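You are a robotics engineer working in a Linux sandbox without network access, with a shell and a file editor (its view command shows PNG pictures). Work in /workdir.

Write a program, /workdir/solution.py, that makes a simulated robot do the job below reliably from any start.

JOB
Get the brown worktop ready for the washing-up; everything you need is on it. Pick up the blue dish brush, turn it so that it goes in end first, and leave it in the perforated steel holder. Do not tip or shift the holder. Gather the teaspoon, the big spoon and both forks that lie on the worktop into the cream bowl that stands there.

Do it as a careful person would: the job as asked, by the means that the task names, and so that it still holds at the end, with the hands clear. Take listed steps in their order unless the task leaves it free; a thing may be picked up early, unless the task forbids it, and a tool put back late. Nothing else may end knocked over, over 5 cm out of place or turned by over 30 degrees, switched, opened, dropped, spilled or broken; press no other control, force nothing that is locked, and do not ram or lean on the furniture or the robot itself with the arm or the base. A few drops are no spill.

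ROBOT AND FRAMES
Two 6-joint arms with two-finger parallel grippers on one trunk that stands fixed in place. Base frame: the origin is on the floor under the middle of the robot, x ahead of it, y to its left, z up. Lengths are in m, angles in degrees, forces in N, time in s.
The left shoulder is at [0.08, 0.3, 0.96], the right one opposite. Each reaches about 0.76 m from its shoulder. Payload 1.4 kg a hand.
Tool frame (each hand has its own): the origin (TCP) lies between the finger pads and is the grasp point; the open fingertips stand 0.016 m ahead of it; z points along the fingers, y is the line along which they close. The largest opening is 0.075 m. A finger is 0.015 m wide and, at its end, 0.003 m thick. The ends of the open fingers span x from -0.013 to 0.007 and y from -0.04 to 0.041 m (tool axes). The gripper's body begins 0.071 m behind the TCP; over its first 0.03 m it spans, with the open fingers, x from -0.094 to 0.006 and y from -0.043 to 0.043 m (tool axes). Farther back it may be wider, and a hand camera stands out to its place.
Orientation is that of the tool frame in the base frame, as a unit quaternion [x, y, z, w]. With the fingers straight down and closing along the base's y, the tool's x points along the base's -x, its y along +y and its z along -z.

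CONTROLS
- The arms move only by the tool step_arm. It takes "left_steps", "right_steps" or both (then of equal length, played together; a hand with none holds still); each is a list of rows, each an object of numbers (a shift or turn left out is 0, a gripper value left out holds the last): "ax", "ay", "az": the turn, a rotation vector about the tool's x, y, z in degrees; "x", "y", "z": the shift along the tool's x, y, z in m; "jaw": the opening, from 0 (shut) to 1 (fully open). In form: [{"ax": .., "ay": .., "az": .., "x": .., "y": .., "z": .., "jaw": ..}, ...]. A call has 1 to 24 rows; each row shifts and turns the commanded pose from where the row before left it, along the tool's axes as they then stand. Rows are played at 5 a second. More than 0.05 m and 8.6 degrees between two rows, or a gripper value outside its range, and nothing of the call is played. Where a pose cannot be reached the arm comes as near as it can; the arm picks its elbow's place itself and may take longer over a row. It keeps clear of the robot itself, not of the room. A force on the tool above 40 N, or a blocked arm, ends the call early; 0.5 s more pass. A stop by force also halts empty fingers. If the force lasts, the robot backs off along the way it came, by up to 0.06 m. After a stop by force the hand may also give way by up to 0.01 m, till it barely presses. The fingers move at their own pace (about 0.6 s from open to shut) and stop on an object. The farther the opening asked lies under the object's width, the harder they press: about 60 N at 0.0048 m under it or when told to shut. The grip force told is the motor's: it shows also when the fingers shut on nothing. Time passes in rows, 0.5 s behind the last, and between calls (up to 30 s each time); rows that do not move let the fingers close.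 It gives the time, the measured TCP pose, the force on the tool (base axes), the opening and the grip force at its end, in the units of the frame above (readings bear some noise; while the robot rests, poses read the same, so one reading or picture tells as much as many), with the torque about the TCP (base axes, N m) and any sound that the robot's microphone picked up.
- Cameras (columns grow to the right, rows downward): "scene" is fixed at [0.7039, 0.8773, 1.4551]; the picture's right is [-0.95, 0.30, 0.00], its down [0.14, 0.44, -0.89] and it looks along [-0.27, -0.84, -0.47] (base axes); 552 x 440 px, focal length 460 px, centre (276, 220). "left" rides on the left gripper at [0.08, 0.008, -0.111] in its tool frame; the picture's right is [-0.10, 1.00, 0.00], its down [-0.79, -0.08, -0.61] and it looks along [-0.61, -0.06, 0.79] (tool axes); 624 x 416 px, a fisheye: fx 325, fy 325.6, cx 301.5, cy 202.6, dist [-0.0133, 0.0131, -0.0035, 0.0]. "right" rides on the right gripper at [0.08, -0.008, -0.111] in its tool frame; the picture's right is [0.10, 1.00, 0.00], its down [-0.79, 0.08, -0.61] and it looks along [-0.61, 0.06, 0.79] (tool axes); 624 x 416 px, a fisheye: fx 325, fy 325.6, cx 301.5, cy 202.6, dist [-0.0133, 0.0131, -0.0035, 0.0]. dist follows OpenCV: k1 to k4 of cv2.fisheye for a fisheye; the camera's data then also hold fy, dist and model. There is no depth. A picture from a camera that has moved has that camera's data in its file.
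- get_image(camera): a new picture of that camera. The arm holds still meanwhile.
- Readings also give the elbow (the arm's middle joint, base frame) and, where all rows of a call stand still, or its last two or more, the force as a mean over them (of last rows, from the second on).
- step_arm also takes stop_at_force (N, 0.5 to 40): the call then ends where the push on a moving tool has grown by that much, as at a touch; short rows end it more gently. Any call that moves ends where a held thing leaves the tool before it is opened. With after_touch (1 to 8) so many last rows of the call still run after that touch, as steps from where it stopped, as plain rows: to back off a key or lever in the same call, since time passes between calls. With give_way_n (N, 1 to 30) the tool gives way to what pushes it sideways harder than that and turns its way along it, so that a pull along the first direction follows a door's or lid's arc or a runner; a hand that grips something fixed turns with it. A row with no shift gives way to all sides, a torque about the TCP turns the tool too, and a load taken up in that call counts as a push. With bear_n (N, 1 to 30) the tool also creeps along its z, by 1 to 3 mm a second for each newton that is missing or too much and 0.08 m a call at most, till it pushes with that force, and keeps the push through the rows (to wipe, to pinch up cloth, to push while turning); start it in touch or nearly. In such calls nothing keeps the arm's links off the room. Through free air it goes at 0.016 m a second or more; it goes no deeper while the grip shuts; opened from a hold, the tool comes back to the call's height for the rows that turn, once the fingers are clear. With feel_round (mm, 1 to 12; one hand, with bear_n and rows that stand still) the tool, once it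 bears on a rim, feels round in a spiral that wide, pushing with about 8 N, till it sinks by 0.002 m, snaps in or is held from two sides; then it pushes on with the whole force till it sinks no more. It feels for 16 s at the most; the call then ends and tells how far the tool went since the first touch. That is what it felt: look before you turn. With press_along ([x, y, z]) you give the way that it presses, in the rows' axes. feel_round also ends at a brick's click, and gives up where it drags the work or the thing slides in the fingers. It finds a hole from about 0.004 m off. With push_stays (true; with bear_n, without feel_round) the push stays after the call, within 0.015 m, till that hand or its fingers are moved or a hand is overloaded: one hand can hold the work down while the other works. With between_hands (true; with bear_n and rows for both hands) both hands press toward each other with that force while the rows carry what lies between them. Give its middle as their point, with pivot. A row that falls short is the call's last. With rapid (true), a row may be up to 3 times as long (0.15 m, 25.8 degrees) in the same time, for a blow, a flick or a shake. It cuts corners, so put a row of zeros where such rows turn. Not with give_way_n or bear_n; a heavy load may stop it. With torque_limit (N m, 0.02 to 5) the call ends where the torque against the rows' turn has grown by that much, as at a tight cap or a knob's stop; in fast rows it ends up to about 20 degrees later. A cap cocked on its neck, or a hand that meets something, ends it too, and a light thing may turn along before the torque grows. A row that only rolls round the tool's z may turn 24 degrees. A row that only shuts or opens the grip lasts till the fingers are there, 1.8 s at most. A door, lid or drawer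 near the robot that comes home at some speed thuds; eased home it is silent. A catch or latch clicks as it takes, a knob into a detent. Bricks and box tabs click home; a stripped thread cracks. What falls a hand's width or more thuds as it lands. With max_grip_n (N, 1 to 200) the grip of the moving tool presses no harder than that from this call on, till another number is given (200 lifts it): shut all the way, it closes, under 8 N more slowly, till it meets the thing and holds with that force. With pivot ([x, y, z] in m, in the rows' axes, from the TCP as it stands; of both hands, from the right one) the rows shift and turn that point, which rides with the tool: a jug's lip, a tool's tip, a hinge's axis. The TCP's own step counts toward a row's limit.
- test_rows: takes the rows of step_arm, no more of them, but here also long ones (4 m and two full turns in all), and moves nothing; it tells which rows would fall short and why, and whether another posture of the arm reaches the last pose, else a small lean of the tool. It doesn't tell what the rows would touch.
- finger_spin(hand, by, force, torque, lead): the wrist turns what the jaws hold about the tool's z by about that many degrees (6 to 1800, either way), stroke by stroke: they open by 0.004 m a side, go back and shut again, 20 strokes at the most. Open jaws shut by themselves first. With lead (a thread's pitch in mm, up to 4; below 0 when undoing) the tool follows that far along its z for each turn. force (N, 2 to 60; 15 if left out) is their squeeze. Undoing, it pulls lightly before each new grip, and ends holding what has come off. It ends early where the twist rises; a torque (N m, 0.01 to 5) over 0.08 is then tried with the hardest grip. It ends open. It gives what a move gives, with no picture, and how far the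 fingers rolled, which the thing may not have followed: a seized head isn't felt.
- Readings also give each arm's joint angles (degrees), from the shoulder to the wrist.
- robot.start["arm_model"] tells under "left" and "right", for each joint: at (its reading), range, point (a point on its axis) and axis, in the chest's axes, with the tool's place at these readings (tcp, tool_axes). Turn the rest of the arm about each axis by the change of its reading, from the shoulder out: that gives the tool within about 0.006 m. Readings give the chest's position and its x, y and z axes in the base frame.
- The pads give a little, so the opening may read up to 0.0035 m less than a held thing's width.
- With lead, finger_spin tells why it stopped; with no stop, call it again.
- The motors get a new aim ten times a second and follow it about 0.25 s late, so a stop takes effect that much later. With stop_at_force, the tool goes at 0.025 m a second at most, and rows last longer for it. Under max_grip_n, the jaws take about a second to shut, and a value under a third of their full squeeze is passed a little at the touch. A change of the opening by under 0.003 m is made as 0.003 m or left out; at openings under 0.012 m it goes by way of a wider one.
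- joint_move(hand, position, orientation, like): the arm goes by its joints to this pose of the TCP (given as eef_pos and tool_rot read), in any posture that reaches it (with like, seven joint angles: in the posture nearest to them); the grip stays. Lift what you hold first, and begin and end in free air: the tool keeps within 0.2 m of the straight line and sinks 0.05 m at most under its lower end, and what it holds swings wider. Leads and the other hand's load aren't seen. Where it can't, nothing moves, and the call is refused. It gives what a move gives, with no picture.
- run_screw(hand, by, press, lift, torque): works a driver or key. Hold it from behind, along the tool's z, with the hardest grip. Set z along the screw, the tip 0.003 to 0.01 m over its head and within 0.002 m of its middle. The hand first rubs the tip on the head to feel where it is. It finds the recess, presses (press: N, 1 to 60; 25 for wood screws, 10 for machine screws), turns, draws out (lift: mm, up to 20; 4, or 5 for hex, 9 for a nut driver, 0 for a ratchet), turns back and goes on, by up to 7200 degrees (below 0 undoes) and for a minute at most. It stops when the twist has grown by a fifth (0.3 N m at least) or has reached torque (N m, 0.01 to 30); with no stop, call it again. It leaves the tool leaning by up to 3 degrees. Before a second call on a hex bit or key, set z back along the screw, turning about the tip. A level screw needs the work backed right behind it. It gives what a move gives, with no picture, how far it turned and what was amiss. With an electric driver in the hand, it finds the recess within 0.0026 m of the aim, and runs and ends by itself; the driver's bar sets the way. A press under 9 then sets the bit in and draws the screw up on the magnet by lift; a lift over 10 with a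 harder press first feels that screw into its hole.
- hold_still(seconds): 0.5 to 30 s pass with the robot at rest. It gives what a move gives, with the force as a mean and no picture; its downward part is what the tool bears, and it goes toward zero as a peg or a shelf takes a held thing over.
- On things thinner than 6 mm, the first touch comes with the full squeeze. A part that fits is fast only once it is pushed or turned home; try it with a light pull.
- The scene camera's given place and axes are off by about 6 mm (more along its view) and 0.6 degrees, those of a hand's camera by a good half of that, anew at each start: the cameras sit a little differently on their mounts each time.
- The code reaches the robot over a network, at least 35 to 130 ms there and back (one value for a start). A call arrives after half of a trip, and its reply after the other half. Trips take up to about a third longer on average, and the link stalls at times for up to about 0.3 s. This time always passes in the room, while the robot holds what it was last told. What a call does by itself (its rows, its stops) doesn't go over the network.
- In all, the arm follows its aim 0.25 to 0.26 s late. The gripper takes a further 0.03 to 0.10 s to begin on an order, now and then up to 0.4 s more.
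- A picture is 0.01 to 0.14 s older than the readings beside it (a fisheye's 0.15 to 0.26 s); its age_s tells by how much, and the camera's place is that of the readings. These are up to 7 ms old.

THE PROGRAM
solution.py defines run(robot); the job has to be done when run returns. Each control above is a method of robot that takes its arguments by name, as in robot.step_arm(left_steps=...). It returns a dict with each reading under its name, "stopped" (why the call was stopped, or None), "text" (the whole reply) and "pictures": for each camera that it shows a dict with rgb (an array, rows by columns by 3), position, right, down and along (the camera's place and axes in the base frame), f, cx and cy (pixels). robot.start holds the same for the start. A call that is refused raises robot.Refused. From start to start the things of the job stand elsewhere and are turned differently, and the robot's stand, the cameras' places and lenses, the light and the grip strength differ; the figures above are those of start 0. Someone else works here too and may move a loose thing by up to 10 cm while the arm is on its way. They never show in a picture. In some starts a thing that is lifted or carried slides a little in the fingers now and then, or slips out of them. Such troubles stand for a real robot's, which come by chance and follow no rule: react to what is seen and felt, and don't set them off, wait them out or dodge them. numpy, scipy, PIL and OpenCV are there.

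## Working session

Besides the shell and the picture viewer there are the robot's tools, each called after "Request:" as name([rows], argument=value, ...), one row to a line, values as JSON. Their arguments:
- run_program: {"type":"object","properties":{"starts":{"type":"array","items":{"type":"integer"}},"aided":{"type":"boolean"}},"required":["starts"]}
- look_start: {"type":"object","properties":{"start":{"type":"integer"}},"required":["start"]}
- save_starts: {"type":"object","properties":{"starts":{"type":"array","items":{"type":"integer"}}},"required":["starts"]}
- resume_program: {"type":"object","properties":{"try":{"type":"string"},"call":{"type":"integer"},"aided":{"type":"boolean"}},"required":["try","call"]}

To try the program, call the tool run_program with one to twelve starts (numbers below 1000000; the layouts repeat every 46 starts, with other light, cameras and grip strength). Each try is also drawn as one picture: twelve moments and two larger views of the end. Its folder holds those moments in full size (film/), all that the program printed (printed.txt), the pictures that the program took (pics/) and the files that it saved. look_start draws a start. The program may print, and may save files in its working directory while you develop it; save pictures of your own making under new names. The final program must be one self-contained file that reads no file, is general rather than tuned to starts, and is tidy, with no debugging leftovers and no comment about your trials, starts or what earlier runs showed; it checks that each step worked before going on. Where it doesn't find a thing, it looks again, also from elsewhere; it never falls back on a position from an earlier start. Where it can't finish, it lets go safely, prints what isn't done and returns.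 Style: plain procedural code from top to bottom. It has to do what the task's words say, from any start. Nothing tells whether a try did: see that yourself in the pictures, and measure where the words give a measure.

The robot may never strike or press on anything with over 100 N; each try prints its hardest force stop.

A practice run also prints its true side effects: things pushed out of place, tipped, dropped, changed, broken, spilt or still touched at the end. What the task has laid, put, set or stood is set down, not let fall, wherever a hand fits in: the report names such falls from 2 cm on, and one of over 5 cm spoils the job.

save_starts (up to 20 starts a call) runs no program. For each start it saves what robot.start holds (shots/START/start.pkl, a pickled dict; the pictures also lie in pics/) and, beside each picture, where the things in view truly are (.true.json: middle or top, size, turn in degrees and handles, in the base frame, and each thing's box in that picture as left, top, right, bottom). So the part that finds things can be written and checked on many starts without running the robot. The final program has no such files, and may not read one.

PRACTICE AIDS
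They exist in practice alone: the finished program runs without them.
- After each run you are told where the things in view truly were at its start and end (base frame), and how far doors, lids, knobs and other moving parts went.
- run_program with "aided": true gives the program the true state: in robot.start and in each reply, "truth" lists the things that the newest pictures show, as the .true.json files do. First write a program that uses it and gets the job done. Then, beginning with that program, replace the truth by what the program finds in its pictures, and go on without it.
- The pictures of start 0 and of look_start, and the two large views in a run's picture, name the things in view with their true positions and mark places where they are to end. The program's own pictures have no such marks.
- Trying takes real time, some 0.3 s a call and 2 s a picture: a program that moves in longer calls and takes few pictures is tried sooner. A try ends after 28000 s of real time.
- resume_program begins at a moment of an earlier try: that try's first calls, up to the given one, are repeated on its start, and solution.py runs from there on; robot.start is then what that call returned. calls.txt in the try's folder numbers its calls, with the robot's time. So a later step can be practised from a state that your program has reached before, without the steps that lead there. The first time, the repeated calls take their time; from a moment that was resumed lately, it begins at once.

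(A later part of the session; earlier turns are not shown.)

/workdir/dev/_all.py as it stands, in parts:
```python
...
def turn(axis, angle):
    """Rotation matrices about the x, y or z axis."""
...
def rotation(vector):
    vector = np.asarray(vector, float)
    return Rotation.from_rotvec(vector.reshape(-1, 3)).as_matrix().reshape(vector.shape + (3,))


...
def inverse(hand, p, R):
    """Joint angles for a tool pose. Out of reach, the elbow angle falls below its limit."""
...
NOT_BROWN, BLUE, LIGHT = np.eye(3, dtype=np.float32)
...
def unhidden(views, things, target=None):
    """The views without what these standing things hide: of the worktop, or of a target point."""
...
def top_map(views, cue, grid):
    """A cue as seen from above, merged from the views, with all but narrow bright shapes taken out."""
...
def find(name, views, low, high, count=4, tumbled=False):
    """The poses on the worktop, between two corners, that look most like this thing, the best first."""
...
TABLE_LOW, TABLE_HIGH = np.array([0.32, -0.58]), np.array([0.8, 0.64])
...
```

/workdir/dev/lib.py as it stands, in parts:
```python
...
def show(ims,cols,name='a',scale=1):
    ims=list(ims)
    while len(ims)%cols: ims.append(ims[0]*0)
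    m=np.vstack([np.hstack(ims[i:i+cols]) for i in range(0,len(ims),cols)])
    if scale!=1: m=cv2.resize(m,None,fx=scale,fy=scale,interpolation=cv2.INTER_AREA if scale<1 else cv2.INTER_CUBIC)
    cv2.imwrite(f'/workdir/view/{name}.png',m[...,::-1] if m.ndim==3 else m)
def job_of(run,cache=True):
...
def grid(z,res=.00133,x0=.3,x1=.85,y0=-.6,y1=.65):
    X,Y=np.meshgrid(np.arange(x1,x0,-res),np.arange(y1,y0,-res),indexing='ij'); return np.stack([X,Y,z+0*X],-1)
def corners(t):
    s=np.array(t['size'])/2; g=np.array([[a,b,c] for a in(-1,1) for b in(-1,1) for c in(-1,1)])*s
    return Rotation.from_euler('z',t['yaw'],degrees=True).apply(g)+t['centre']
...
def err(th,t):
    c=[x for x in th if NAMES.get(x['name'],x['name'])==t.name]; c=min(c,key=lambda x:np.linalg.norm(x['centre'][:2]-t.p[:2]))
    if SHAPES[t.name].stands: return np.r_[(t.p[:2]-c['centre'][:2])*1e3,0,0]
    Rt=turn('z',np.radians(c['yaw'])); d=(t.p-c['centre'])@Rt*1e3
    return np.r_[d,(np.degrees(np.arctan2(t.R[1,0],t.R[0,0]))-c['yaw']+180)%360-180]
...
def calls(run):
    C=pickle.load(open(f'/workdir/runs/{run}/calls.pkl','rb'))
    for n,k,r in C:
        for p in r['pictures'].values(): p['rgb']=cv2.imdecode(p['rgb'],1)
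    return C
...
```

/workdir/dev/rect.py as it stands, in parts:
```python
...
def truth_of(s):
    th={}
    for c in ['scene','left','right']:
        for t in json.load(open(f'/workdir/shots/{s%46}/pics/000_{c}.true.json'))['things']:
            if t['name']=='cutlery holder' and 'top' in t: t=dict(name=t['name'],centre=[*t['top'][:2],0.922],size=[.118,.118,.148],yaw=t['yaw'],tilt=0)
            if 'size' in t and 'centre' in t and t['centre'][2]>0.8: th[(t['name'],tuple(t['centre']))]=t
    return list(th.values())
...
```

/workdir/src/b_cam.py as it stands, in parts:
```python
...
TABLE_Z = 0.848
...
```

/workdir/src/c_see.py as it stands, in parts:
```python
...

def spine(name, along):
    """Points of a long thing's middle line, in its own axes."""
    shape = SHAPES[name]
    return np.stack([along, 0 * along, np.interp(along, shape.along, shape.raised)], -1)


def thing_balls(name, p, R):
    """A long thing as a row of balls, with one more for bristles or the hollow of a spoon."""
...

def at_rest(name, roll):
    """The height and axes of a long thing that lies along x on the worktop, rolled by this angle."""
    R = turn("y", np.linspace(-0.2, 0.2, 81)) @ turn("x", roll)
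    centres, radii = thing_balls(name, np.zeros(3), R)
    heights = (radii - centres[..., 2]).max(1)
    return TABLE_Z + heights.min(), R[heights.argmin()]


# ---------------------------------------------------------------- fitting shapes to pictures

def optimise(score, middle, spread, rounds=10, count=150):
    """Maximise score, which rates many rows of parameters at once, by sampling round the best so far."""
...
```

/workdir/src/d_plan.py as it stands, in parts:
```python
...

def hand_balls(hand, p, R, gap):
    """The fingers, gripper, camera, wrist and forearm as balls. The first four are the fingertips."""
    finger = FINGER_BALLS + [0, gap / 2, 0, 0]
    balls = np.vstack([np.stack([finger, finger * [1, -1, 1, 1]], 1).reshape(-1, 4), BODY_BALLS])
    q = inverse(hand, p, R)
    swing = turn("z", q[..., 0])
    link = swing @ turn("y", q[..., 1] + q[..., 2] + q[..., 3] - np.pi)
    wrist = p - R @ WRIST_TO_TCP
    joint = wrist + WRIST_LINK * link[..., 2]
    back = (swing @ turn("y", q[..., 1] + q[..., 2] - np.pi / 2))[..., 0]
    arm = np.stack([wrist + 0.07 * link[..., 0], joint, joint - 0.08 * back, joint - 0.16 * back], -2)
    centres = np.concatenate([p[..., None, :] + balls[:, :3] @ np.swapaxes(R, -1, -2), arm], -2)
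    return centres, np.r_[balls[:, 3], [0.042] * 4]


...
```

```bash
cd /workdir && cat src/e_move.py src/f_job.py dev/wrap.py
```

```text
# ---------------------------------------------------------------- moving and looking

# Joint angles of the left arm for the look round and for waiting; the right arm mirrors them.
SURVEY = [[0, 3, 72, 83, 0, 0], [-10, 20, 55, 75, -45, -45], [-25, 30, 40, 70, -30, -100], [0, 20, 60, 75, -5, -90],
          [-25, -10, 105, 75, 10, 20], [0, 20, 65, 60, 20, 105], [-30, 15, 60, 75, 30, 110], [-45, -25, 105, 75, 40, 105]]
WAITING = [20, -12, 88, 80, 0, 0]


class Setback(Exception):
    """A step didn't work out."""


def mirrored(hand, angles):
    return np.radians(angles) * (1 if hand == "left" else np.array([-1, 1, 1, 1, -1, -1]))


def joints(job, hand):
    R = Rotation.from_quat(job.now[hand + "_tool_rot"]).as_matrix()
    return inverse(hand, np.array(job.now[hand + "_eef_pos"]), R)


def tool_pose(job, hand):
    return true_pose(hand, joints(job, hand), job.errors[hand])


def play(job, hand, rows, **options):
    """Play rows of steps. Gives why they were stopped, or None."""
    for first in range(0, len(rows), 24):
        job.now = job.robot.step_arm(**{hand + "_steps": rows[first:first + 24]}, **options)
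        if job.now["stopped"]:
            return job.now["stopped"]
    return None


def rows_through(job, hand, path, step):
    """Rows that lead from where the arm is through the joint angles of path, at most step long each."""
    path = np.vstack([joints(job, hand), path])
    fine = np.vstack([np.linspace(a, b, 10, endpoint=False) for a, b in zip(path, path[1:])] + [path[-1]])
    p, R = forward(hand, fine)
    turned = Rotation.from_matrix(np.swapaxes(R[:-1], 1, 2) @ R[1:]).magnitude()
    effort = np.r_[0, np.cumsum(np.maximum(np.linalg.norm(np.diff(p, axis=0), axis=1) / step, turned / min(8 * step, 0.12)))]
    marks = np.linspace(0, effort[-1], int(effort[-1]) + 2)
    p, R = forward(hand, np.transpose([np.interp(marks, effort, angles) for angles in fine.T]))
    back = np.swapaxes(R[:-1], 1, 2)
    steps = np.c_[apply(back, np.diff(p, axis=0)), Rotation.from_matrix(back @ R[1:]).as_rotvec(degrees=True)]
    return [dict(zip(("x", "y", "z", "ax", "ay", "az"), row)) for row in steps.tolist()]


def follow(job, hand, path, step):
    stopped = play(job, hand, rows_through(job, hand, path, step))
    if stopped:
        raise Setback("the %s hand was stopped: %s" % (hand, stopped))
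    if hand in job.grips and not is_holding(job, hand):
        raise Setback("the %s has slipped out" % job.grips[hand].name)


def settle(job, hand, goal, within=0.002):
    """Take out what the soft joints have fallen short by."""
    for _ in range(3):
        (p, R), (wanted_p, wanted_R) = forward(hand, joints(job, hand)), forward(hand, goal)
        miss = np.linalg.norm(p - wanted_p) + 0.05 * Rotation.from_matrix(R.T @ wanted_R).magnitude()
        print("      settle %.1f" % (miss * 1000), (p - wanted_p) * 1000)  # DBG
        if miss < within:
            return
        follow(job, hand, [goal], 0.01)
    if miss > 0.02:
        raise Setback("the %s hand doesn't get where it should" % hand)


def travel(job, hand, goal, but=()):
    follow(job, hand, plan_path(job, hand, goal, but)[1:], 0.02 if hand in job.grips else 0.035)


def slide(job, hand, p, R, step=0.008):
    """Move the tool in a straight line to a true pose. Gives the joint angles there."""
    start_p, start_R = tool_pose(job, hand)
    t = np.linspace(0, 1, 6)[1:, None]
    turning = rotation(t * Rotation.from_matrix(start_R.T @ R).as_rotvec())
    path = joints_for(hand, start_p + t * (p - start_p), start_R @ turning, job.errors[hand])
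    follow(job, hand, np.clip(path, JOINT_LOW, JOINT_HIGH), step)
    return path[-1]


def set_gap(job, hand, gap):
    play(job, hand, [{"jaw": float(np.clip(gap / FULL_GAP, 0, 1))}])


def is_holding(job, hand):
    least, most = (0.008, 0.03) if job.grips[hand].name == "brush" else (0.0012, 0.016)
    return least < job.now[hand + "_finger_gap"] < most


def wait_aside(job, hand):
    if np.abs(joints(job, hand) - mirrored(hand, WAITING)).max() > 0.1:
        travel(job, hand, mirrored(hand, WAITING))


def look(job, hand):
    job.now = job.robot.hold_still(seconds=0.5)
    view = make_view(hand, job.robot.get_image(camera=hand)["pictures"][hand], job.now)
    add_view(job, view)
    return view


def look_at(job, hand, points, count, but=(), along=None):
    """Views of the points from so many sides."""
    views = []
    if job.now[hand + "_finger_gap"] > 0.005:
        set_gap(job, hand, 0)
    for _ in range(count):
        travel(job, hand, plan_view(job, hand, points, but, [view.place for view in views], along))
        views.append(look(job, hand))
    return views


def first_look_round(job):
    """Raise both hands well over the things, take pictures from many postures and find the arms' errors."""
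    for hand in SHOULDER_Y:
        add_view(job, make_view(hand, job.now["pictures"][hand], job.now))
    for hand in SHOULDER_Y:
        p, R = tool_pose(job, hand)
        slide(job, hand, p + 0.09 * UP, R, 0.02)
        set_gap(job, hand, 0)
        follow(job, hand, [mirrored(hand, SURVEY[0])], 0.035)
    for hand in SHOULDER_Y:
        for angles in SURVEY:
            follow(job, hand, [mirrored(hand, angles)], 0.035)
            look(job, hand)
        follow(job, hand, [mirrored(hand, SURVEY[0]), mirrored(hand, WAITING)], 0.035)
    calibrate(job, [0.05, 0.03, 0.02, 0.01, 0.01, 0.005, 0.005, 0.003, 0.003, 0.002, 0.002, 0.002])


# ---------------------------------------------------------------- keeping track of the things

TABLE_LOW, TABLE_HIGH = np.array([0.32, -0.58]), np.array([0.8, 0.64])
CUTLERY = {"teaspoon": "teaspoon", "big spoon": "big spoon", "first fork": "fork", "second fork": "fork"}
LEAST_FIT = 0.3


def overlap(a, b):
    """Whether two finds claim the same place."""
    if SHAPES[a.name].stands and SHAPES[b.name].stands:
        return np.linalg.norm(a.p - b.p) < SHAPES[a.name].radius + SHAPES[b.name].radius - 0.01
    if SHAPES[a.name].stands:
        a, b = b, a
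    return np.mean(distance_to(b, thing_balls(a.name, a.p, a.R)[0]) < 0.008) > 0.3


def find_all(job, views):
    for name in "bowl", "holder", "brush", "salt shaker":
        found = find_standing(name, views, TABLE_LOW, TABLE_HIGH) if SHAPES[name].stands else find_lying(name, views, TABLE_LOW, TABLE_HIGH, 2)
        found = [thing for thing in found if not any(overlap(thing, other) for other in job.things.values())]
        job.things[name] = found[0]
    options = {name: [thing for thing in find_lying(name, views, TABLE_LOW, TABLE_HIGH, 8)
                      if not any(overlap(thing, other) for other in job.things.values())] for name in set(CUTLERY.values())}
    import itertools
    sets = [c for c in itertools.product(*[options[name] for name in CUTLERY.values()]) if not any(overlap(a, b) for a, b in itertools.combinations(c, 2))]
    job.things.update(zip(CUTLERY, max(sets, key=lambda c: sum(t.fit for t in c))))
    for k, t in job.things.items(): report(job, k, t)  # DBG


def update_place(job, key, views):
    """Bring a thing's place up to date with new views, looking round it if it has been moved.
    Gives by how far it has changed, or None if it doesn't show."""
    old = job.things[key]
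    stands = SHAPES[old.name].stands
    new = fit_thing(old.name, views, old.p, old.R, [0, 0.005, 0.005, 0, 0, 0] if stands else [0.005, 0.004, 0.0005, 0, 0.01, 0.03])
    if new.fit < 0.4:
        low, high = old.p[:2] - 0.13, old.p[:2] + 0.13
        found = find_standing(old.name, views, low, high) if stands else find_lying(old.name, views, low, high, 4)
        found = [thing for thing in found if thing.fit > max(new.fit + 0.1, 0.4)
                 and not any(overlap(thing, other) for k, other in job.things.items() if k != key and not other.held)]
        new = found[0] if found else new
    report(job, key, new)  # DBG
    if new.fit < LEAST_FIT or new.seen < 0.4:
        return None
    job.things[key] = new
    return np.linalg.norm(new.p - old.p) + 0.1 * np.linalg.norm(new.R[:, 0] - old.R[:, 0])


# ---------------------------------------------------------------- the job

def pick_up(job, key):
    """Grasp a thing and lift it off the worktop. Gives the plan that it went by."""
    for _ in range(4):
        plan = plan_grasp(job, key)
        print("   plan", key, plan.hand, plan.flip, plan.rows, round(plan.grasp_lack, 2), round(plan.place_lack, 2))  # DBG
        hand, name = plan.hand, job.things[key].name
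        wait_aside(job, "left" if hand == "right" else "right")
        set_gap(job, hand, OPENING[name])
        for back in HOVER, 0.03:
            (p,), (R,), _ = grasp_pose(job.things[key], plan.flip, plan.rows[None])
            goal = joints_for(hand, p - back * R[:, 2], R, job.errors[hand])
            travel(job, hand, goal)
            settle(job, hand, goal, 0.005)
            moved = update_place(job, key, [look(job, hand)])
            if moved is None:
                raise Setback("the %s doesn't show where it was" % key)
            if moved > 0.02:
                break
            plan = plan_grasp(job, key, plan)
        else:
            break
    else:
        raise Setback("the %s doesn't stay in its place" % key)
    (p,), (R,), _ = grasp_pose(job.things[key], plan.flip, plan.rows[None])
    settle(job, hand, slide(job, hand, p - 0.015 * R[:, 2], R))
    goal = slide(job, hand, p, R, 0.004)
    print("   at grasp", (tool_pose(job, hand)[0] - p) * 1000, job.now[hand + "_contact_force"])  # DBG
    set_gap(job, hand, 0)
    job.grips[hand] = grip_of(job.things[key], *tool_pose(job, hand))
    job.grips[hand].p[1] = 0
    job.things[key].held = True
    print("   gap", job.now[hand + "_finger_gap"], job.now[hand + "_grasp_force"], job.now[hand + "_contact_force"])  # DBG
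    if not is_holding(job, hand):
        raise Setback("the fingers missed the %s" % key)
    slide(job, hand, p + 0.03 * UP - 0.01 * R[:, 2], R)
    report_held(job, hand)  # DBG
    return plan


def let_go(job, hand, key, gap):
    """Open the fingers and draw the hand back."""
    thing = job.things[key]
    p, R = tool_pose(job, hand)
    thing.p, thing.R = carried(p, R, job.grips.pop(hand))
    thing.held = False
    set_gap(job, hand, gap)
    slide(job, hand, p - 0.06 * R[:, 2] + 0.015 * UP, R)


def measure_brush(job, hand, views):
    """Find how the brush sits in the fingers, from the other hand's views."""
    p, R = tool_pose(job, hand)
    grip = job.grips[hand]

    def poses(rows):
        turned = rotation(rows[:, 3:])
        return p + (apply(turned, grip.p) + rows[:, :3]) @ R.T, R @ turned @ grip.R

    def score(rows):
        return outline_fit(SHAPES["brush"], views, *poses(rows))[0] - 0.002 * ((rows / spread) ** 2).sum(1)

    spread = np.array([0.012, 0.004, 0.006, 0.04, 0.15, 0.04])
    rows, fit = optimise(score, np.zeros(6), spread, 12, 300)
    print("   brush in hand", rows[:3] * 1000, np.degrees(rows[3:]), round(fit, 2))  # DBG
    if fit > LEAST_FIT:
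        (at,), (axes,) = poses(rows[None])
        job.grips[hand] = grip_of(SimpleNamespace(name="brush", p=at, R=axes), p, R)
    report_held(job, hand)  # DBG
    return fit > LEAST_FIT


def stand_brush_in_holder(job):
    plan = pick_up(job, "brush")
    hand, other = plan.hand, "left" if plan.hand == "right" else "right"
    place = plan_place(job, hand, plan.rows[4:])

    def way_down():
        poses = [carrying(p[0], R[0], job.grips[hand]) for p, R in holder_poses(job, "brush", place.rows[None])]
        return [joints_for(hand, p, R, job.errors[hand]) for p, R in poses]

    travel(job, hand, way_down()[0])
    p, R = tool_pose(job, hand)
    points = thing_balls("brush", *carried(p, R, job.grips[hand]))[0]
    points = np.vstack([points, job.things["holder"].p + [[0, 0, 0.15], [0, 0, 0.05]]])
    views = look_at(job, other, points, 2, ["holder"], R[:, 1])
    measure_brush(job, hand, views)
    update_place(job, "holder", views)
    place = plan_place(job, hand, place.rows)
    print("   place", place.rows, round(place.lack, 2))  # DBG
    path = way_down()
    travel(job, hand, path[0])
    settle(job, hand, path[0], 0.003)
    follow(job, hand, path[1:], 0.008)
    settle(job, hand, path[-1], 0.003)
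    look(job, other); report_held(job, hand)  # DBG
    let_go(job, hand, "brush", 0.06)
    look(job, other); report(job, "brush", job.things["brush"])  # DBG
    job.things["brush"] = true_thing(job, "brush")  # DBG


def lay_in_bowl(job, key):
    plan = pick_up(job, key)
    hand = plan.hand
    place = plan_place(job, hand, plan.rows[4:])

    def way_down():
        poses = [carrying(p[0], R[0], job.grips[hand]) for p, R in bowl_poses(job, key, place.rows[None])]
        return [joints_for(hand, p, R, job.errors[hand]) for p, R in poses]

    travel(job, hand, way_down()[0])
    update_place(job, "bowl", [look(job, hand)])
    report_held(job, hand)  # DBG
    place = plan_place(job, hand, place.rows)
    print("   place", place.rows, round(place.lack, 2))  # DBG
    path = way_down()
    travel(job, hand, path[0])
    follow(job, hand, path[1:2], 0.008)
    settle(job, hand, path[1], 0.003)
    follow(job, hand, path[2:], 0.004)
    look(job, hand); report_held(job, hand)  # DBG
    let_go(job, hand, key, 0.02)
    look(job, hand); report(job, key, job.things[key])  # DBG
    job.things[key] = true_thing(job, key)  # DBG


def run(robot):
    job = SimpleNamespace(robot=robot, now=robot.start, views=[], matches=[], things={}, grips={},
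                          errors={hand: ERROR_USUAL for hand in SHOULDER_Y})
    DEV.job = job  # DBG
    first_look_round(job)
    find_all(job, job.views)
    stand_brush_in_holder(job)
    for key in CUTLERY:
        lay_in_bowl(job, key)
    for hand in SHOULDER_Y:
        wait_aside(job, hand)


# ================= development wrapper
import pickle, traceback, time
np.set_printoptions(precision=2, suppress=True, linewidth=170)
DEV = SimpleNamespace(log=[], truth=[], job=None, n=0)
TRUE_NAMES = {'dish brush': 'brush', 'cutlery holder': 'holder', 'spoon': 'big spoon'}
class Spy:
    def __init__(s, r):
        s.r, s.start = r, r.start; s.Refused = r.Refused; DEV.truth = r.start.get('truth') or []
        DEV.log.append(('start', {}, s.pack(r.start)))
    def pack(s, r):
        r = dict(r); r['pictures'] = {c: dict(p, rgb=cv2.imencode('.png', p['rgb'])[1]) for c, p in (r.get('pictures') or {}).items()}; return r
    def __getattr__(s, n):
        def call(**k):
            r = getattr(s.r, n)(**k); DEV.n += 1
            if r.get('truth') and n == 'get_image': DEV.truth = r['truth']
            if r.get('stopped'): print('   STOP call', DEV.n, r['stopped'])
            if 'sound' in (r.get('text') or '').lower() or 'heard' in (r.get('text') or '').lower(): print('   SOUND call', DEV.n, [l for l in r['text'].split('\n') if 'sound' in l.lower() or 'heard' in l.lower()])
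            DEV.log.append((n, k, s.pack(r))); return r
        return call
def _near(t):
    c = [x for x in DEV.truth if TRUE_NAMES.get(x['name'], x['name']) == t.name]
    return min(c, key=lambda x: np.linalg.norm(np.array(x.get('centre', x.get('top'))[:2]) - t.p[:2])) if c else None
MID = {'brush': .0195, 'fork': .011, 'big spoon': .009, 'teaspoon': .007}
def report(job, key, t):
    c = _near(t); s = '   [%d] %-12s fit %.2f seen %.2f' % (DEV.n, key, getattr(t, 'fit', 0), getattr(t, 'seen', 0))
    if SHAPES[t.name].stands:
        s += ' at %s' % (t.p[:2] * 1e3).round() + ('' if c is None else ' err %s' % ((t.p[:2] - c.get('centre', c.get('top'))[:2]) * 1e3).round())
    else:
        m = t.p + t.R[:, 2] * MID[t.name]; yaw = np.degrees(np.arctan2(t.R[1, 0], t.R[0, 0]))
        s += ' at %s yaw %.0f tilt %.0f' % ((m * 1e3).round(), yaw, np.degrees(np.arccos(np.clip(t.R[2, 2], -1, 1))))
        if c is not None: s += ' err %s true yaw %s tilt %s' % (((m - c['centre']) * 1e3).round(), c.get('yaw'), c.get('tilt'))
    print(s)
def report_held(job, hand):
    g = job.grips[hand]; p, R = carried(*tool_pose(job, hand), g); report(job, 'held ' + g.name, SimpleNamespace(name=g.name, p=p, R=R))
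def true_thing(job, key):
    t = job.things[key]; c = _near(t); print('     ', c)
    return t
_run = run
def run(robot):
    t = time.time()
    try: _run(Spy(robot))
    except Exception: print(traceback.format_exc()[-1500:])
    print('calls', DEV.n, 'real %.0f s' % (time.time() - t), 'cpu %.0f' % time.process_time())
    pickle.dump(DEV.log, open('calls.pkl', 'wb'))
    if DEV.job is not None: pickle.dump(dict(errors=DEV.job.errors, things=DEV.job.things), open('state.pkl', 'wb'))
```

```bash
cd /workdir && cat dev/lib.py dev/t_find.py dev/t_find2.py dev/par.sh dev/pics.py dev/build.py; ls runs shots | head -100; ls runs/009*
```

```text
import sys, glob, time, pickle, json, os
sys.path.insert(0,'/workdir/dev')
from rect import load, truth_of, gamma
exec(compile(''.join(open(f).read() for f in sorted(glob.glob('/workdir/src/*.py'))),'/workdir/dev/_all.py','exec'))
open('/workdir/dev/_all.py','w').write(''.join(open(f).read() for f in sorted(glob.glob('/workdir/src/*.py'))))
np.set_printoptions(precision=2,suppress=True,linewidth=190)
RUNS=sorted(os.path.basename(d) for d in glob.glob('/workdir/runs/008_*'))
def show(ims,cols,name='a',scale=1):
    ims=list(ims)
    while len(ims)%cols: ims.append(ims[0]*0)
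    m=np.vstack([np.hstack(ims[i:i+cols]) for i in range(0,len(ims),cols)])
    if scale!=1: m=cv2.resize(m,None,fx=scale,fy=scale,interpolation=cv2.INTER_AREA if scale<1 else cv2.INTER_CUBIC)
    cv2.imwrite(f'/workdir/view/{name}.png',m[...,::-1] if m.ndim==3 else m)
def job_of(run,cache=True):
    f=f'/workdir/runs/{run}/job.pkl'
    L=load(run)
    job=SimpleNamespace(views=[],matches=[],errors={h:ERROR_USUAL.copy() for h in SHOULDER_Y})
    if cache and os.path.exists(f): return pickle.load(open(f,'rb'))
    for e in L:
        if e['cam']!='scene': add_view(job,make_view(e['cam'],e['pic'],e['now']))
    calibrate(job,[.05,.03,.02,.01,.01,.005,.005,.003,.003,.002,.002,.002])
    pickle.dump(job,open(f,'wb')); return job
def grid(z,res=.00133,x0=.3,x1=.85,y0=-.6,y1=.65):
    X,Y=np.meshgrid(np.arange(x1,x0,-res),np.arange(y1,y0,-res),indexing='ij'); return np.stack([X,Y,z+0*X],-1)
def corners(t):
    s=np.array(t['size'])/2; g=np.array([[a,b,c] for a in(-1,1) for b in(-1,1) for c in(-1,1)])*s
    return Rotation.from_euler('z',t['yaw'],degrees=True).apply(g)+t['centre']
def boxes(im,th,res=.00133):
    for t in th:
        c=corners(t)[[0,2,6,4]]; u=np.c_[(0.65-c[:,1])/res,(0.85-c[:,0])/res]
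        cv2.polylines(im,[np.int32(u*16)],True,(0,255,0),1,cv2.LINE_AA,4)
    return im
def ch(view,img,G): return cv2.remap(np.where(view.open[...,None],img,np.nan).astype(np.float32),project(view,G),None,cv2.INTER_LINEAR,borderValue=(np.nan,)*4)
NAMES={'dish brush':'brush','cutlery holder':'holder','spoon':'big spoon'}
def err(th,t):
    c=[x for x in th if NAMES.get(x['name'],x['name'])==t.name]; c=min(c,key=lambda x:np.linalg.norm(x['centre'][:2]-t.p[:2]))
    if SHAPES[t.name].stands: return np.r_[(t.p[:2]-c['centre'][:2])*1e3,0,0]
    Rt=turn('z',np.radians(c['yaw'])); d=(t.p-c['centre'])@Rt*1e3
    return np.r_[d,(np.degrees(np.arctan2(t.R[1,0],t.R[0,0]))-c['yaw']+180)%360-180]
def fake_job(layout):
    job=SimpleNamespace(errors={h:ERROR_USUAL.copy() for h in SHOULDER_Y},things={},grips={},now={})
    for h,m in (('left',1),('right',-1)):
        p,R=forward(h,np.radians([35*m,-10,85,80,0,0])); job.now.update({h+'_eef_pos':p,h+'_tool_rot':Rotation.from_matrix(R).as_quat(),h+'_finger_gap':0})
    for t in truth_of(layout):
        n=NAMES.get(t['name'],t['name'])
        if n in SHAPES: job.things[n if n not in job.things else 'other fork']=SimpleNamespace(name=n,p=np.r_[t['centre'][:2],TABLE_Z if SHAPES[n].stands else t['centre'][2]],R=STANDING if SHAPES[n].stands else turn('z',np.radians(t['yaw'])))
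    return job
report=report_held=lambda *a:None
def calls(run):
    C=pickle.load(open(f'/workdir/runs/{run}/calls.pkl','rb'))
    for n,k,r in C:
        for p in r['pictures'].values(): p['rgb']=cv2.imdecode(p['rgb'],1)
    return C
def views_of(run):
    C=calls(run); st=pickle.load(open(f'/workdir/runs/{run}/state.pkl','rb')); V={}; now=None
    for i,(n,k,r) in enumerate(C):
        if n=='get_image':
            if k['camera']=='scene': continue
            v=make_view(k['camera'],r['pictures'][k['camera']],now); (v.axes,),(v.place,)=camera_poses([v],st['errors']); v.truth=r.get('truth'); v.now=now; V[i]=v
        else: now=r
    return V,st,C
from lib import *
if sys.argv[1]=='0':
    for n in ['fork','big spoon','teaspoon','brush']: print(n,[(round(at_rest(n,r)[0],4),np.degrees(np.arcsin(at_rest(n,r)[1][2,0])).round(1)) for r in (0,1.57,3.14)])
for run in RUNS[int(sys.argv[1]):int(sys.argv[2])]:
    job=job_of(run); th=truth_of(int(run.split('start')[1])); out=run[9:]; known=[]
    for n in ['bowl','holder','salt shaker','brush','fork','big spoon','teaspoon']:
        V=job.views if n in('bowl','holder') else unhidden(job.views,known)
        F=find(n,V,TABLE_LOW,TABLE_HIGH,2 if n in('brush','bowl','holder','salt shaker') else 5); known.append(F[0])
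        out+=f' | {n[:4]} '+' '.join(f"{f.fit*100:.0f}"+('*' if np.linalg.norm(err(th,f)[:2])<15 else '') for f in F)
    print(out)
from lib import *
report=lambda *a:None
for run in RUNS[int(sys.argv[1]):int(sys.argv[2])]:
    job=job_of(run); job.things={}; th=truth_of(int(run.split('start')[1])); find_all(job,job.views)
    print(run[4:],' '.join(f"{k[:5]} {f.fit:.2f}/{np.linalg.norm(err(th,f)[:2]):.0f}" for k,f in job.things.items()))
export OMP_NUM_THREADS=1 OPENBLAS_NUM_THREADS=1
(python3 $1 $2 $3 > /tmp/o1 2>&1 & python3 $1 $3 $4 > /tmp/o2 2>&1; wait); cat /tmp/o1 /tmp/o2
from lib import *
ims=[]
for a in sys.argv[1:]:
    run,ids=a.split(':'); C=calls(run)
    for i in map(int,ids.split(',')):
        im=gamma(list(C[i][2]['pictures'].values())[0]['rgb']); cv2.putText(im,f'{run[4:]} {i}',(4,14),0,.5,(255,255,0)); ims.append(im)
show(ims,3)
import glob, sys
s=''.join(open(f).read() for f in sorted(glob.glob('/workdir/src/*.py')))
if 'final' in sys.argv: s=''.join(l for l in s.splitlines(True) if '# DBG' not in l)
else: s+=open('/workdir/dev/wrap.py').read()
open('/workdir/solution.py','w').write(s); compile(s,'solution.py','exec'); print(len(s.splitlines()),'lines')
runs:
002_start1
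005_start0
006_start16
006_start2
006_start9
007_start20
007_start7
008_start46
008_start47
008_start49
008_start54
008_start55
008_start58
008_start59
008_start64
008_start68
008_start69
008_start76
008_start77
009_start1
009_start3

shots:
0
1
10
11
12
13
14
15
16
17
18
19
2
20
21
22
23
24
25
26
27
29
3
30
31
32
33
34
35
36
37
38
39
4
40
41
42
43
44
45
5
6
7
8
9
runs/009_start1:
calls.pkl
calls.txt
film
film.png
pics
printed.txt
solution.py
state.pkl

runs/009_start3:
calls.pkl
calls.txt
film
film.png
pics
printed.txt
solution.py
state.pkl
```

View /workdir/start0/pics/000_scene.png

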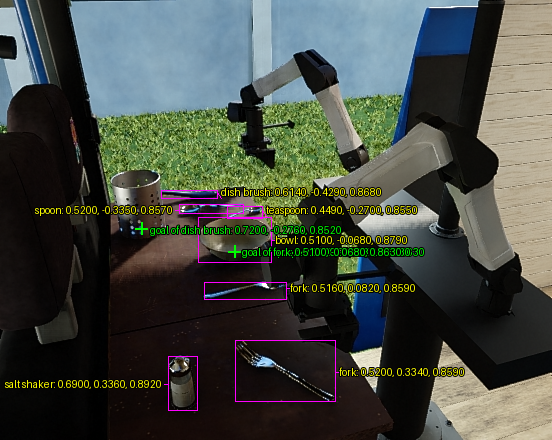

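```bash
cd /workdir && python3 - <<'E'
import re
s=open('src/c_see.py').read()
old=s[s.index('def at_rest'):s.index('# ---------------------------------------------------------------- fitting shapes')]
new='''def at_rest(name, roll):
    """The height and axes of a long thing that lies along x on the worktop, rolled by this angle."""
    if roll == 0:
        return TABLE_Z + LYING_HEIGHT[name], np.eye(3)
    R = turn("y", np.linspace(-0.2, 0.2, 81)) @ turn("x", roll)
    centres, radii = thing_balls(name, np.zeros(3), R)
    heights = (radii - centres[..., 2]).max(1)
    return TABLE_Z + heights.min(), R[heights.argmin()]


'''
s=s.replace(old,new)
s=s.replace('''

def spine(name, along):''','''LYING_HEIGHT = {"fork": 0.011, "big spoon": 0.009, "teaspoon": 0.007, "brush": 0.02}


def spine(name, along):''',1).replace('}\nLYING','}\nLYING')
open('src/c_see.py','w').write(s)
s=open('src/d_plan.py').read()
a=s.index('def spine(name, along)'); b=s.index('def hand_balls')
s=s[:a]+s[b:]
open('src/d_plan.py','w').write(s)
E
sed -n 42,50p src/c_see.py; cd dev && time sh par.sh t_find.py 0 6 12
```

```text
                        [-13, -13, -12, -7, 2, 10, 14, 13, 11, 10, 10, 10], [BLUE], 0.7),
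    "bowl": standing_shape(BOWL_RADIUS, BOWL_HEIGHT, [NOT_BROWN, LIGHT], rim=range(5, 180, 10)),
    "holder": standing_shape(HOLDER_RADIUS, HOLDER_HEIGHT, [NOT_BROWN, LIGHT, -0.5 * LIGHT],
                             range(45, 180, 12), np.linspace(0.1, 0.9, 9), range(10, 80, 20)),
    "salt shaker": standing_shape(0.021, 0.088, [LIGHT], walls=np.linspace(0.1, 0.7, 6), foot=range(10, 80, 20)),
}
LYING_HEIGHT = {"fork": 0.011, "big spoon": 0.009, "teaspoon": 0.007, "brush": 0.02}


fork [(0.859, np.float64(0.0)), (np.float64(0.851), np.float64(0.9)), (np.float64(0.8494), np.float64(5.4))]
big spoon [(0.857, np.float64(0.0)), (np.float64(0.8541), np.float64(2.9)), (np.float64(0.8534), np.float64(6.9))]
teaspoon [(0.855, np.float64(0.0)), (np.float64(0.8525), np.float64(2.6)), (np.float64(0.852), np.float64(6.9))]
brush [(0.868, np.float64(0.0)), (np.float64(0.8629), np.float64(4.0)), (np.float64(0.8589), np.float64(8.0))]
46 | bowl 80* 27 | hold 71* 42 | salt 70* 54 | brus 65* 56* | fork 71* 70* 49 30 15 | big  67* 53 53 33 20 | teas 63* 47 45 42 7
47 | bowl 82* 28 | hold 65* 47 | salt 63* 55 | brus 79* 28 | fork 70* 64* 49 43 23 | big  60* 54 51 50 43 | teas 72* 53 41 33 27
49 | bowl 74* 39 | hold 79* 45 | salt 68* 43 | brus 79* 27 | fork 53 47* 33 23 19 | big  70* 43 39 32 22 | teas 62* 54 49 41 31
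54 | bowl 69* 29 | hold 71* 44 | salt 67* 52 | brus 80* 44 | fork 72* 66* 48 36 1 | big  63* 50 48 15 9 | teas 64* 45 43 40 3
55 | bowl 82* 29 | hold 76* 43 | salt 69* 50 | brus 82* 30 | fork 57* 51 50* 43 37 | big  67* 48 34 18 17 | teas 69* 49 40 36 20
58 | bowl 83* 41 | hold 77* 44 | salt 74* 49 | brus 80* 30 | fork 76* 67* 54 28 21 | big  72* 57 51 44 30 | teas 55* 54 47 44 39
59 | bowl 78* 33 | hold 81* 44 | salt 69* 48 | brus 75* 24 | fork 74* 57* 47 41 20 | big  72* 49 45 35 25 | teas 69* 47 46 41 39
64 | bowl 66* 33 | hold 75* 48 | salt 68* 59 | brus 75* 21 | fork 64* 52* 45 18 17 | big  60* 41 38 22 14 | teas 52* 47 46 46 19
68 | bowl 84* 25 | hold 77* 40 | salt 61* 46 | brus 77* 20 | fork 68* 60* 43 35 18 | big  59* 55 53 30 9 | teas 74* 38 37 18 4
69 | bowl 84* 34 | hold 76* 42 | salt 70* 55 | brus 70* 25 | fork 73* 47 32 31 19 | big  62* 51 23 21 12 | teas 60* 40 30 26 23
76 | bowl 84* 31 | hold 82* 42 | salt 72* 51 | brus 75* 32 | fork 75* 66* 39 33 24 | big  58 53 41* 37 10 | teas 71* 53 49 43 17
77 | bowl 84* 33 | hold 76* 42 | salt 77* 55 | brus 75* 30 | fork 69* 52 48* 16 13 | big  68* 51 34 32 13 | teas 66* 43 28 27 19
real	1m24.746s
user	2m44.675s
sys	0m2.275s
```

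```bash
cd /workdir/dev && cat > t_top.py <<'E'
from lib import *
ims=[]
for n in sys.argv[1:]:
    run='008_start'+n; job=job_of(run); th=truth_of(int(n)); known=[]
    for m in ['bowl','holder','salt shaker']:
        known.append(find(m,job.views,TABLE_LOW,TABLE_HIGH,2)[0])
    V=unhidden(job.views,known); G=grid(.859,.002,.3,.8)
    im=cv2.cvtColor(np.uint8(255*np.clip(top_map(V,NOT_BROWN,G),0,1)),cv2.COLOR_GRAY2RGB)
    for t in th:
        c=corners(t)[[0,2,6,4]]; u=np.c_[(0.65-c[:,1])/.002,(0.8-c[:,0])/.002]; cv2.polylines(im,[np.int32(u*16)],True,(0,120,0),1,cv2.LINE_AA,4)
    for m in ['fork','big spoon']:
        F=find(m,V,TABLE_LOW,TABLE_HIGH,6); print(n,m,[(round(f.fit,2),round(f.seen,2),err(th,f).round()) for f in F[:4]])
    ims.append(im)
show(ims,1,scale=1.6)
E
python3 t_top.py 49 69 76 | sed 's/np.float64//g;s/array//g'
```

```text
49 fork [((0.53), (0.66), ([ 139.,  440.,    1., -180.])), ((0.47), (0.37), ([10.,  3., -4.,  0.])), ((0.33), (0.59), ([221., 297.,   2., 166.])), ((0.23), (0.57), ([192., 541.,   6., 175.]))]
49 big spoon [((0.7), (0.67), ([-7.,  0., -2.,  1.])), ((0.43), (0.57), ([-50., 608.,  -7.,  12.])), ((0.39), (0.37), ([ 139.,  437.,   -7., -180.])), ((0.32), (0.57), ([-97., 147.,  -5., -13.]))]
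69 fork [((0.73), (0.5), ([ 4.,  4., -3.,  0.])), ((0.47), (0.63), ([169., 449.,  -3., -12.])), ((0.32), (0.49), ([105., 558.,   4., -25.])), ((0.31), (0.53), ([160., 535.,   2., -22.]))]
69 big spoon [((0.62), (0.62), ([ 0., -1., -2., -0.])), ((0.51), (0.51), ([   8., -641.,   -2.,  -56.])), ((0.44), (0.42), ([ -69., -477.,   -4.,   14.])), ((0.23), (0.72), ([  31., -140.,   -4.,   27.]))]
76 fork [((0.75), (0.46), ([-3., -0., -0.,  1.])), ((0.66), (0.53), ([-1., -6., -1.,  1.])), ((0.39), (0.48), ([-123., -473.,    6.,  -86.])), ((0.33), (0.59), ([ -58., -282.,   -5.,  177.]))]
76 big spoon [((0.58), (0.47), ([-463.,  133.,   -1.,   88.])), ((0.53), (0.53), ([-753.,  234.,   -4.,    7.])), ((0.41), (0.49), ([ 2., -1.,  5.,  2.])), ((0.37), (0.58), ([-184.,   67.,   -5.,  -95.]))]
```

View /workdir/view/a.png

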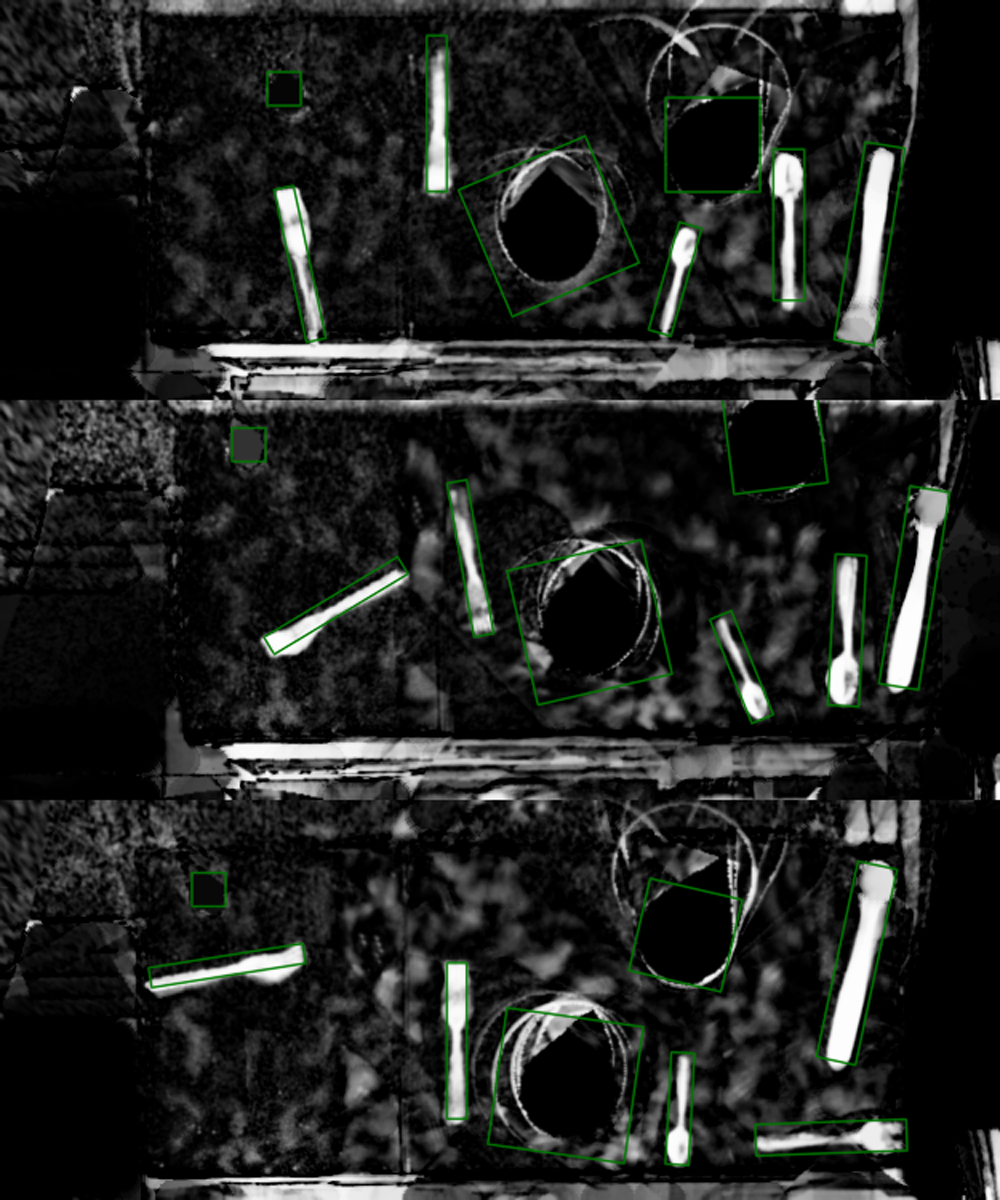

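```bash
cd /workdir/dev && cat > t_fric.py <<'E'
from lib import *
for run in ['009_start3']:
    C=calls(run); hand='right'
    now=C[0][2]; p=np.array(now[hand+'_eef_pos']); R=Rotation.from_quat(now[hand+'_tool_rot']).as_matrix()
    db=np.radians([0.25,0.6,0.4,0.35,0.35,0.33]); sim=inverse(hand,p,R); out=[]
    for i,(n,k,r) in enumerate(C):
        if n=='step_arm' and hand+'_steps' in k:
            moved=False
            for row in k[hand+'_steps']:
                if 'x' not in row: continue
                moved=True
                p=p+R@[row['x'],row['y'],row['z']]; R=R@rotation(np.radians([row['ax'],row['ay'],row['az']]))
                c=inverse(hand,p,R); sim=np.clip(sim,c-db,c+db)
            if moved:
                m=inverse(hand,np.array(r[hand+'_eef_pos']),Rotation.from_quat(r[hand+'_tool_rot']).as_matrix())
                out.append(np.r_[i,len(k[hand+'_steps']),np.degrees(c-m),np.degrees(sim-m)])
    out=np.array(out); print(out[20:60]); print(out[:,2:].std(0))
E
python3 t_fric.py
```

```text
[[ 79.     3.     0.26   0.37  -2.46   1.27   0.01   0.05   0.01   0.97  -2.86   1.62   0.36  -0.28]
 [ 80.     1.     0.13   0.45  -2.02   0.79   0.21  -0.48  -0.12   1.05  -1.62   1.14   0.56  -0.15]
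 [ 81.    20.     0.18   1.3   -1.57   1.06   0.25  -0.17  -0.07   0.7   -1.97   1.41   0.6   -0.5 ]
 [ 82.     1.     0.15   1.04  -1.49   1.08   0.33  -0.15  -0.08   0.44  -1.89   1.2    0.58  -0.48]
 [ 86.     9.    -0.35   3.01  -5.29   3.46   0.61  -1.05  -0.1    2.41  -4.89   3.11   0.26  -0.72]
 [ 89.    14.    -0.56  -0.16   0.16  -0.43   0.11  -0.62  -0.31   0.44  -0.24  -0.08   0.46  -0.29]
 [118.     8.     0.14   0.74  -0.18   0.13   0.44  -0.53  -0.11   0.14  -0.58   0.48   0.09  -0.2 ]
 [119.     1.     0.24   0.56  -0.44   0.46   0.31  -0.4   -0.01  -0.04  -0.76   0.48  -0.04  -0.08]
 [122.     4.     0.24   0.18   0.1    0.16  -0.01   0.43  -0.01  -0.42  -0.3    0.51  -0.28   0.1 ]
 [125.     3.     0.03   0.76  -1.41   1.23   0.05   0.33  -0.11   0.16  -1.01   0.88   0.11  -0.  ]
 [126.     1.    -0.04   0.76  -1.54   1.49  -0.06   0.08   0.01   0.16  -1.14   1.14   0.01  -0.17]
 [127.     4.     0.02   0.75  -1.22   0.12  -0.07  -0.16   0.18   0.15  -0.82   0.47   0.08  -0.11]
 [129.     5.    -0.15  -1.05  -0.93   0.31   0.1   -0.31   0.1   -0.45  -0.53  -0.04  -0.03  -0.08]
 [130.    24.    -0.01   0.83  -1.56   0.33   0.33   0.2   -0.26   0.23  -1.16  -0.02  -0.02  -0.13]
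 [131.    14.     0.01  -0.81   1.87  -1.07  -0.18  -0.33  -0.24  -1.41   2.27  -1.42   0.17  -0.  ]
 [134.     1.    -0.16  -0.64  -1.3    0.21   0.52  -0.49  -0.14  -0.78  -1.7    0.56   0.17  -0.16]
 [135.     3.    -0.29  -0.93  -0.56  -0.11   0.68  -0.32  -0.08  -0.33  -0.96   0.24   0.33   0.01]
 [136.     6.    -0.35  -0.7   -1.07   0.21   0.65  -0.17  -0.1   -0.1   -1.47   0.56   0.3    0.  ]
 [140.    10.    -0.28  -1.2   -0.3    0.4    0.48   0.    -0.28  -0.6    0.1    0.05   0.26  -0.03]
 [143.    13.    -1.    -0.12  -0.25   0.55   0.29  -0.73  -0.75   0.48  -0.65   0.2    0.64  -0.4 ]]
[0.3  0.81 1.18 0.81 0.35 0.37 0.18 0.61 1.13 0.76 0.27 0.25]
```

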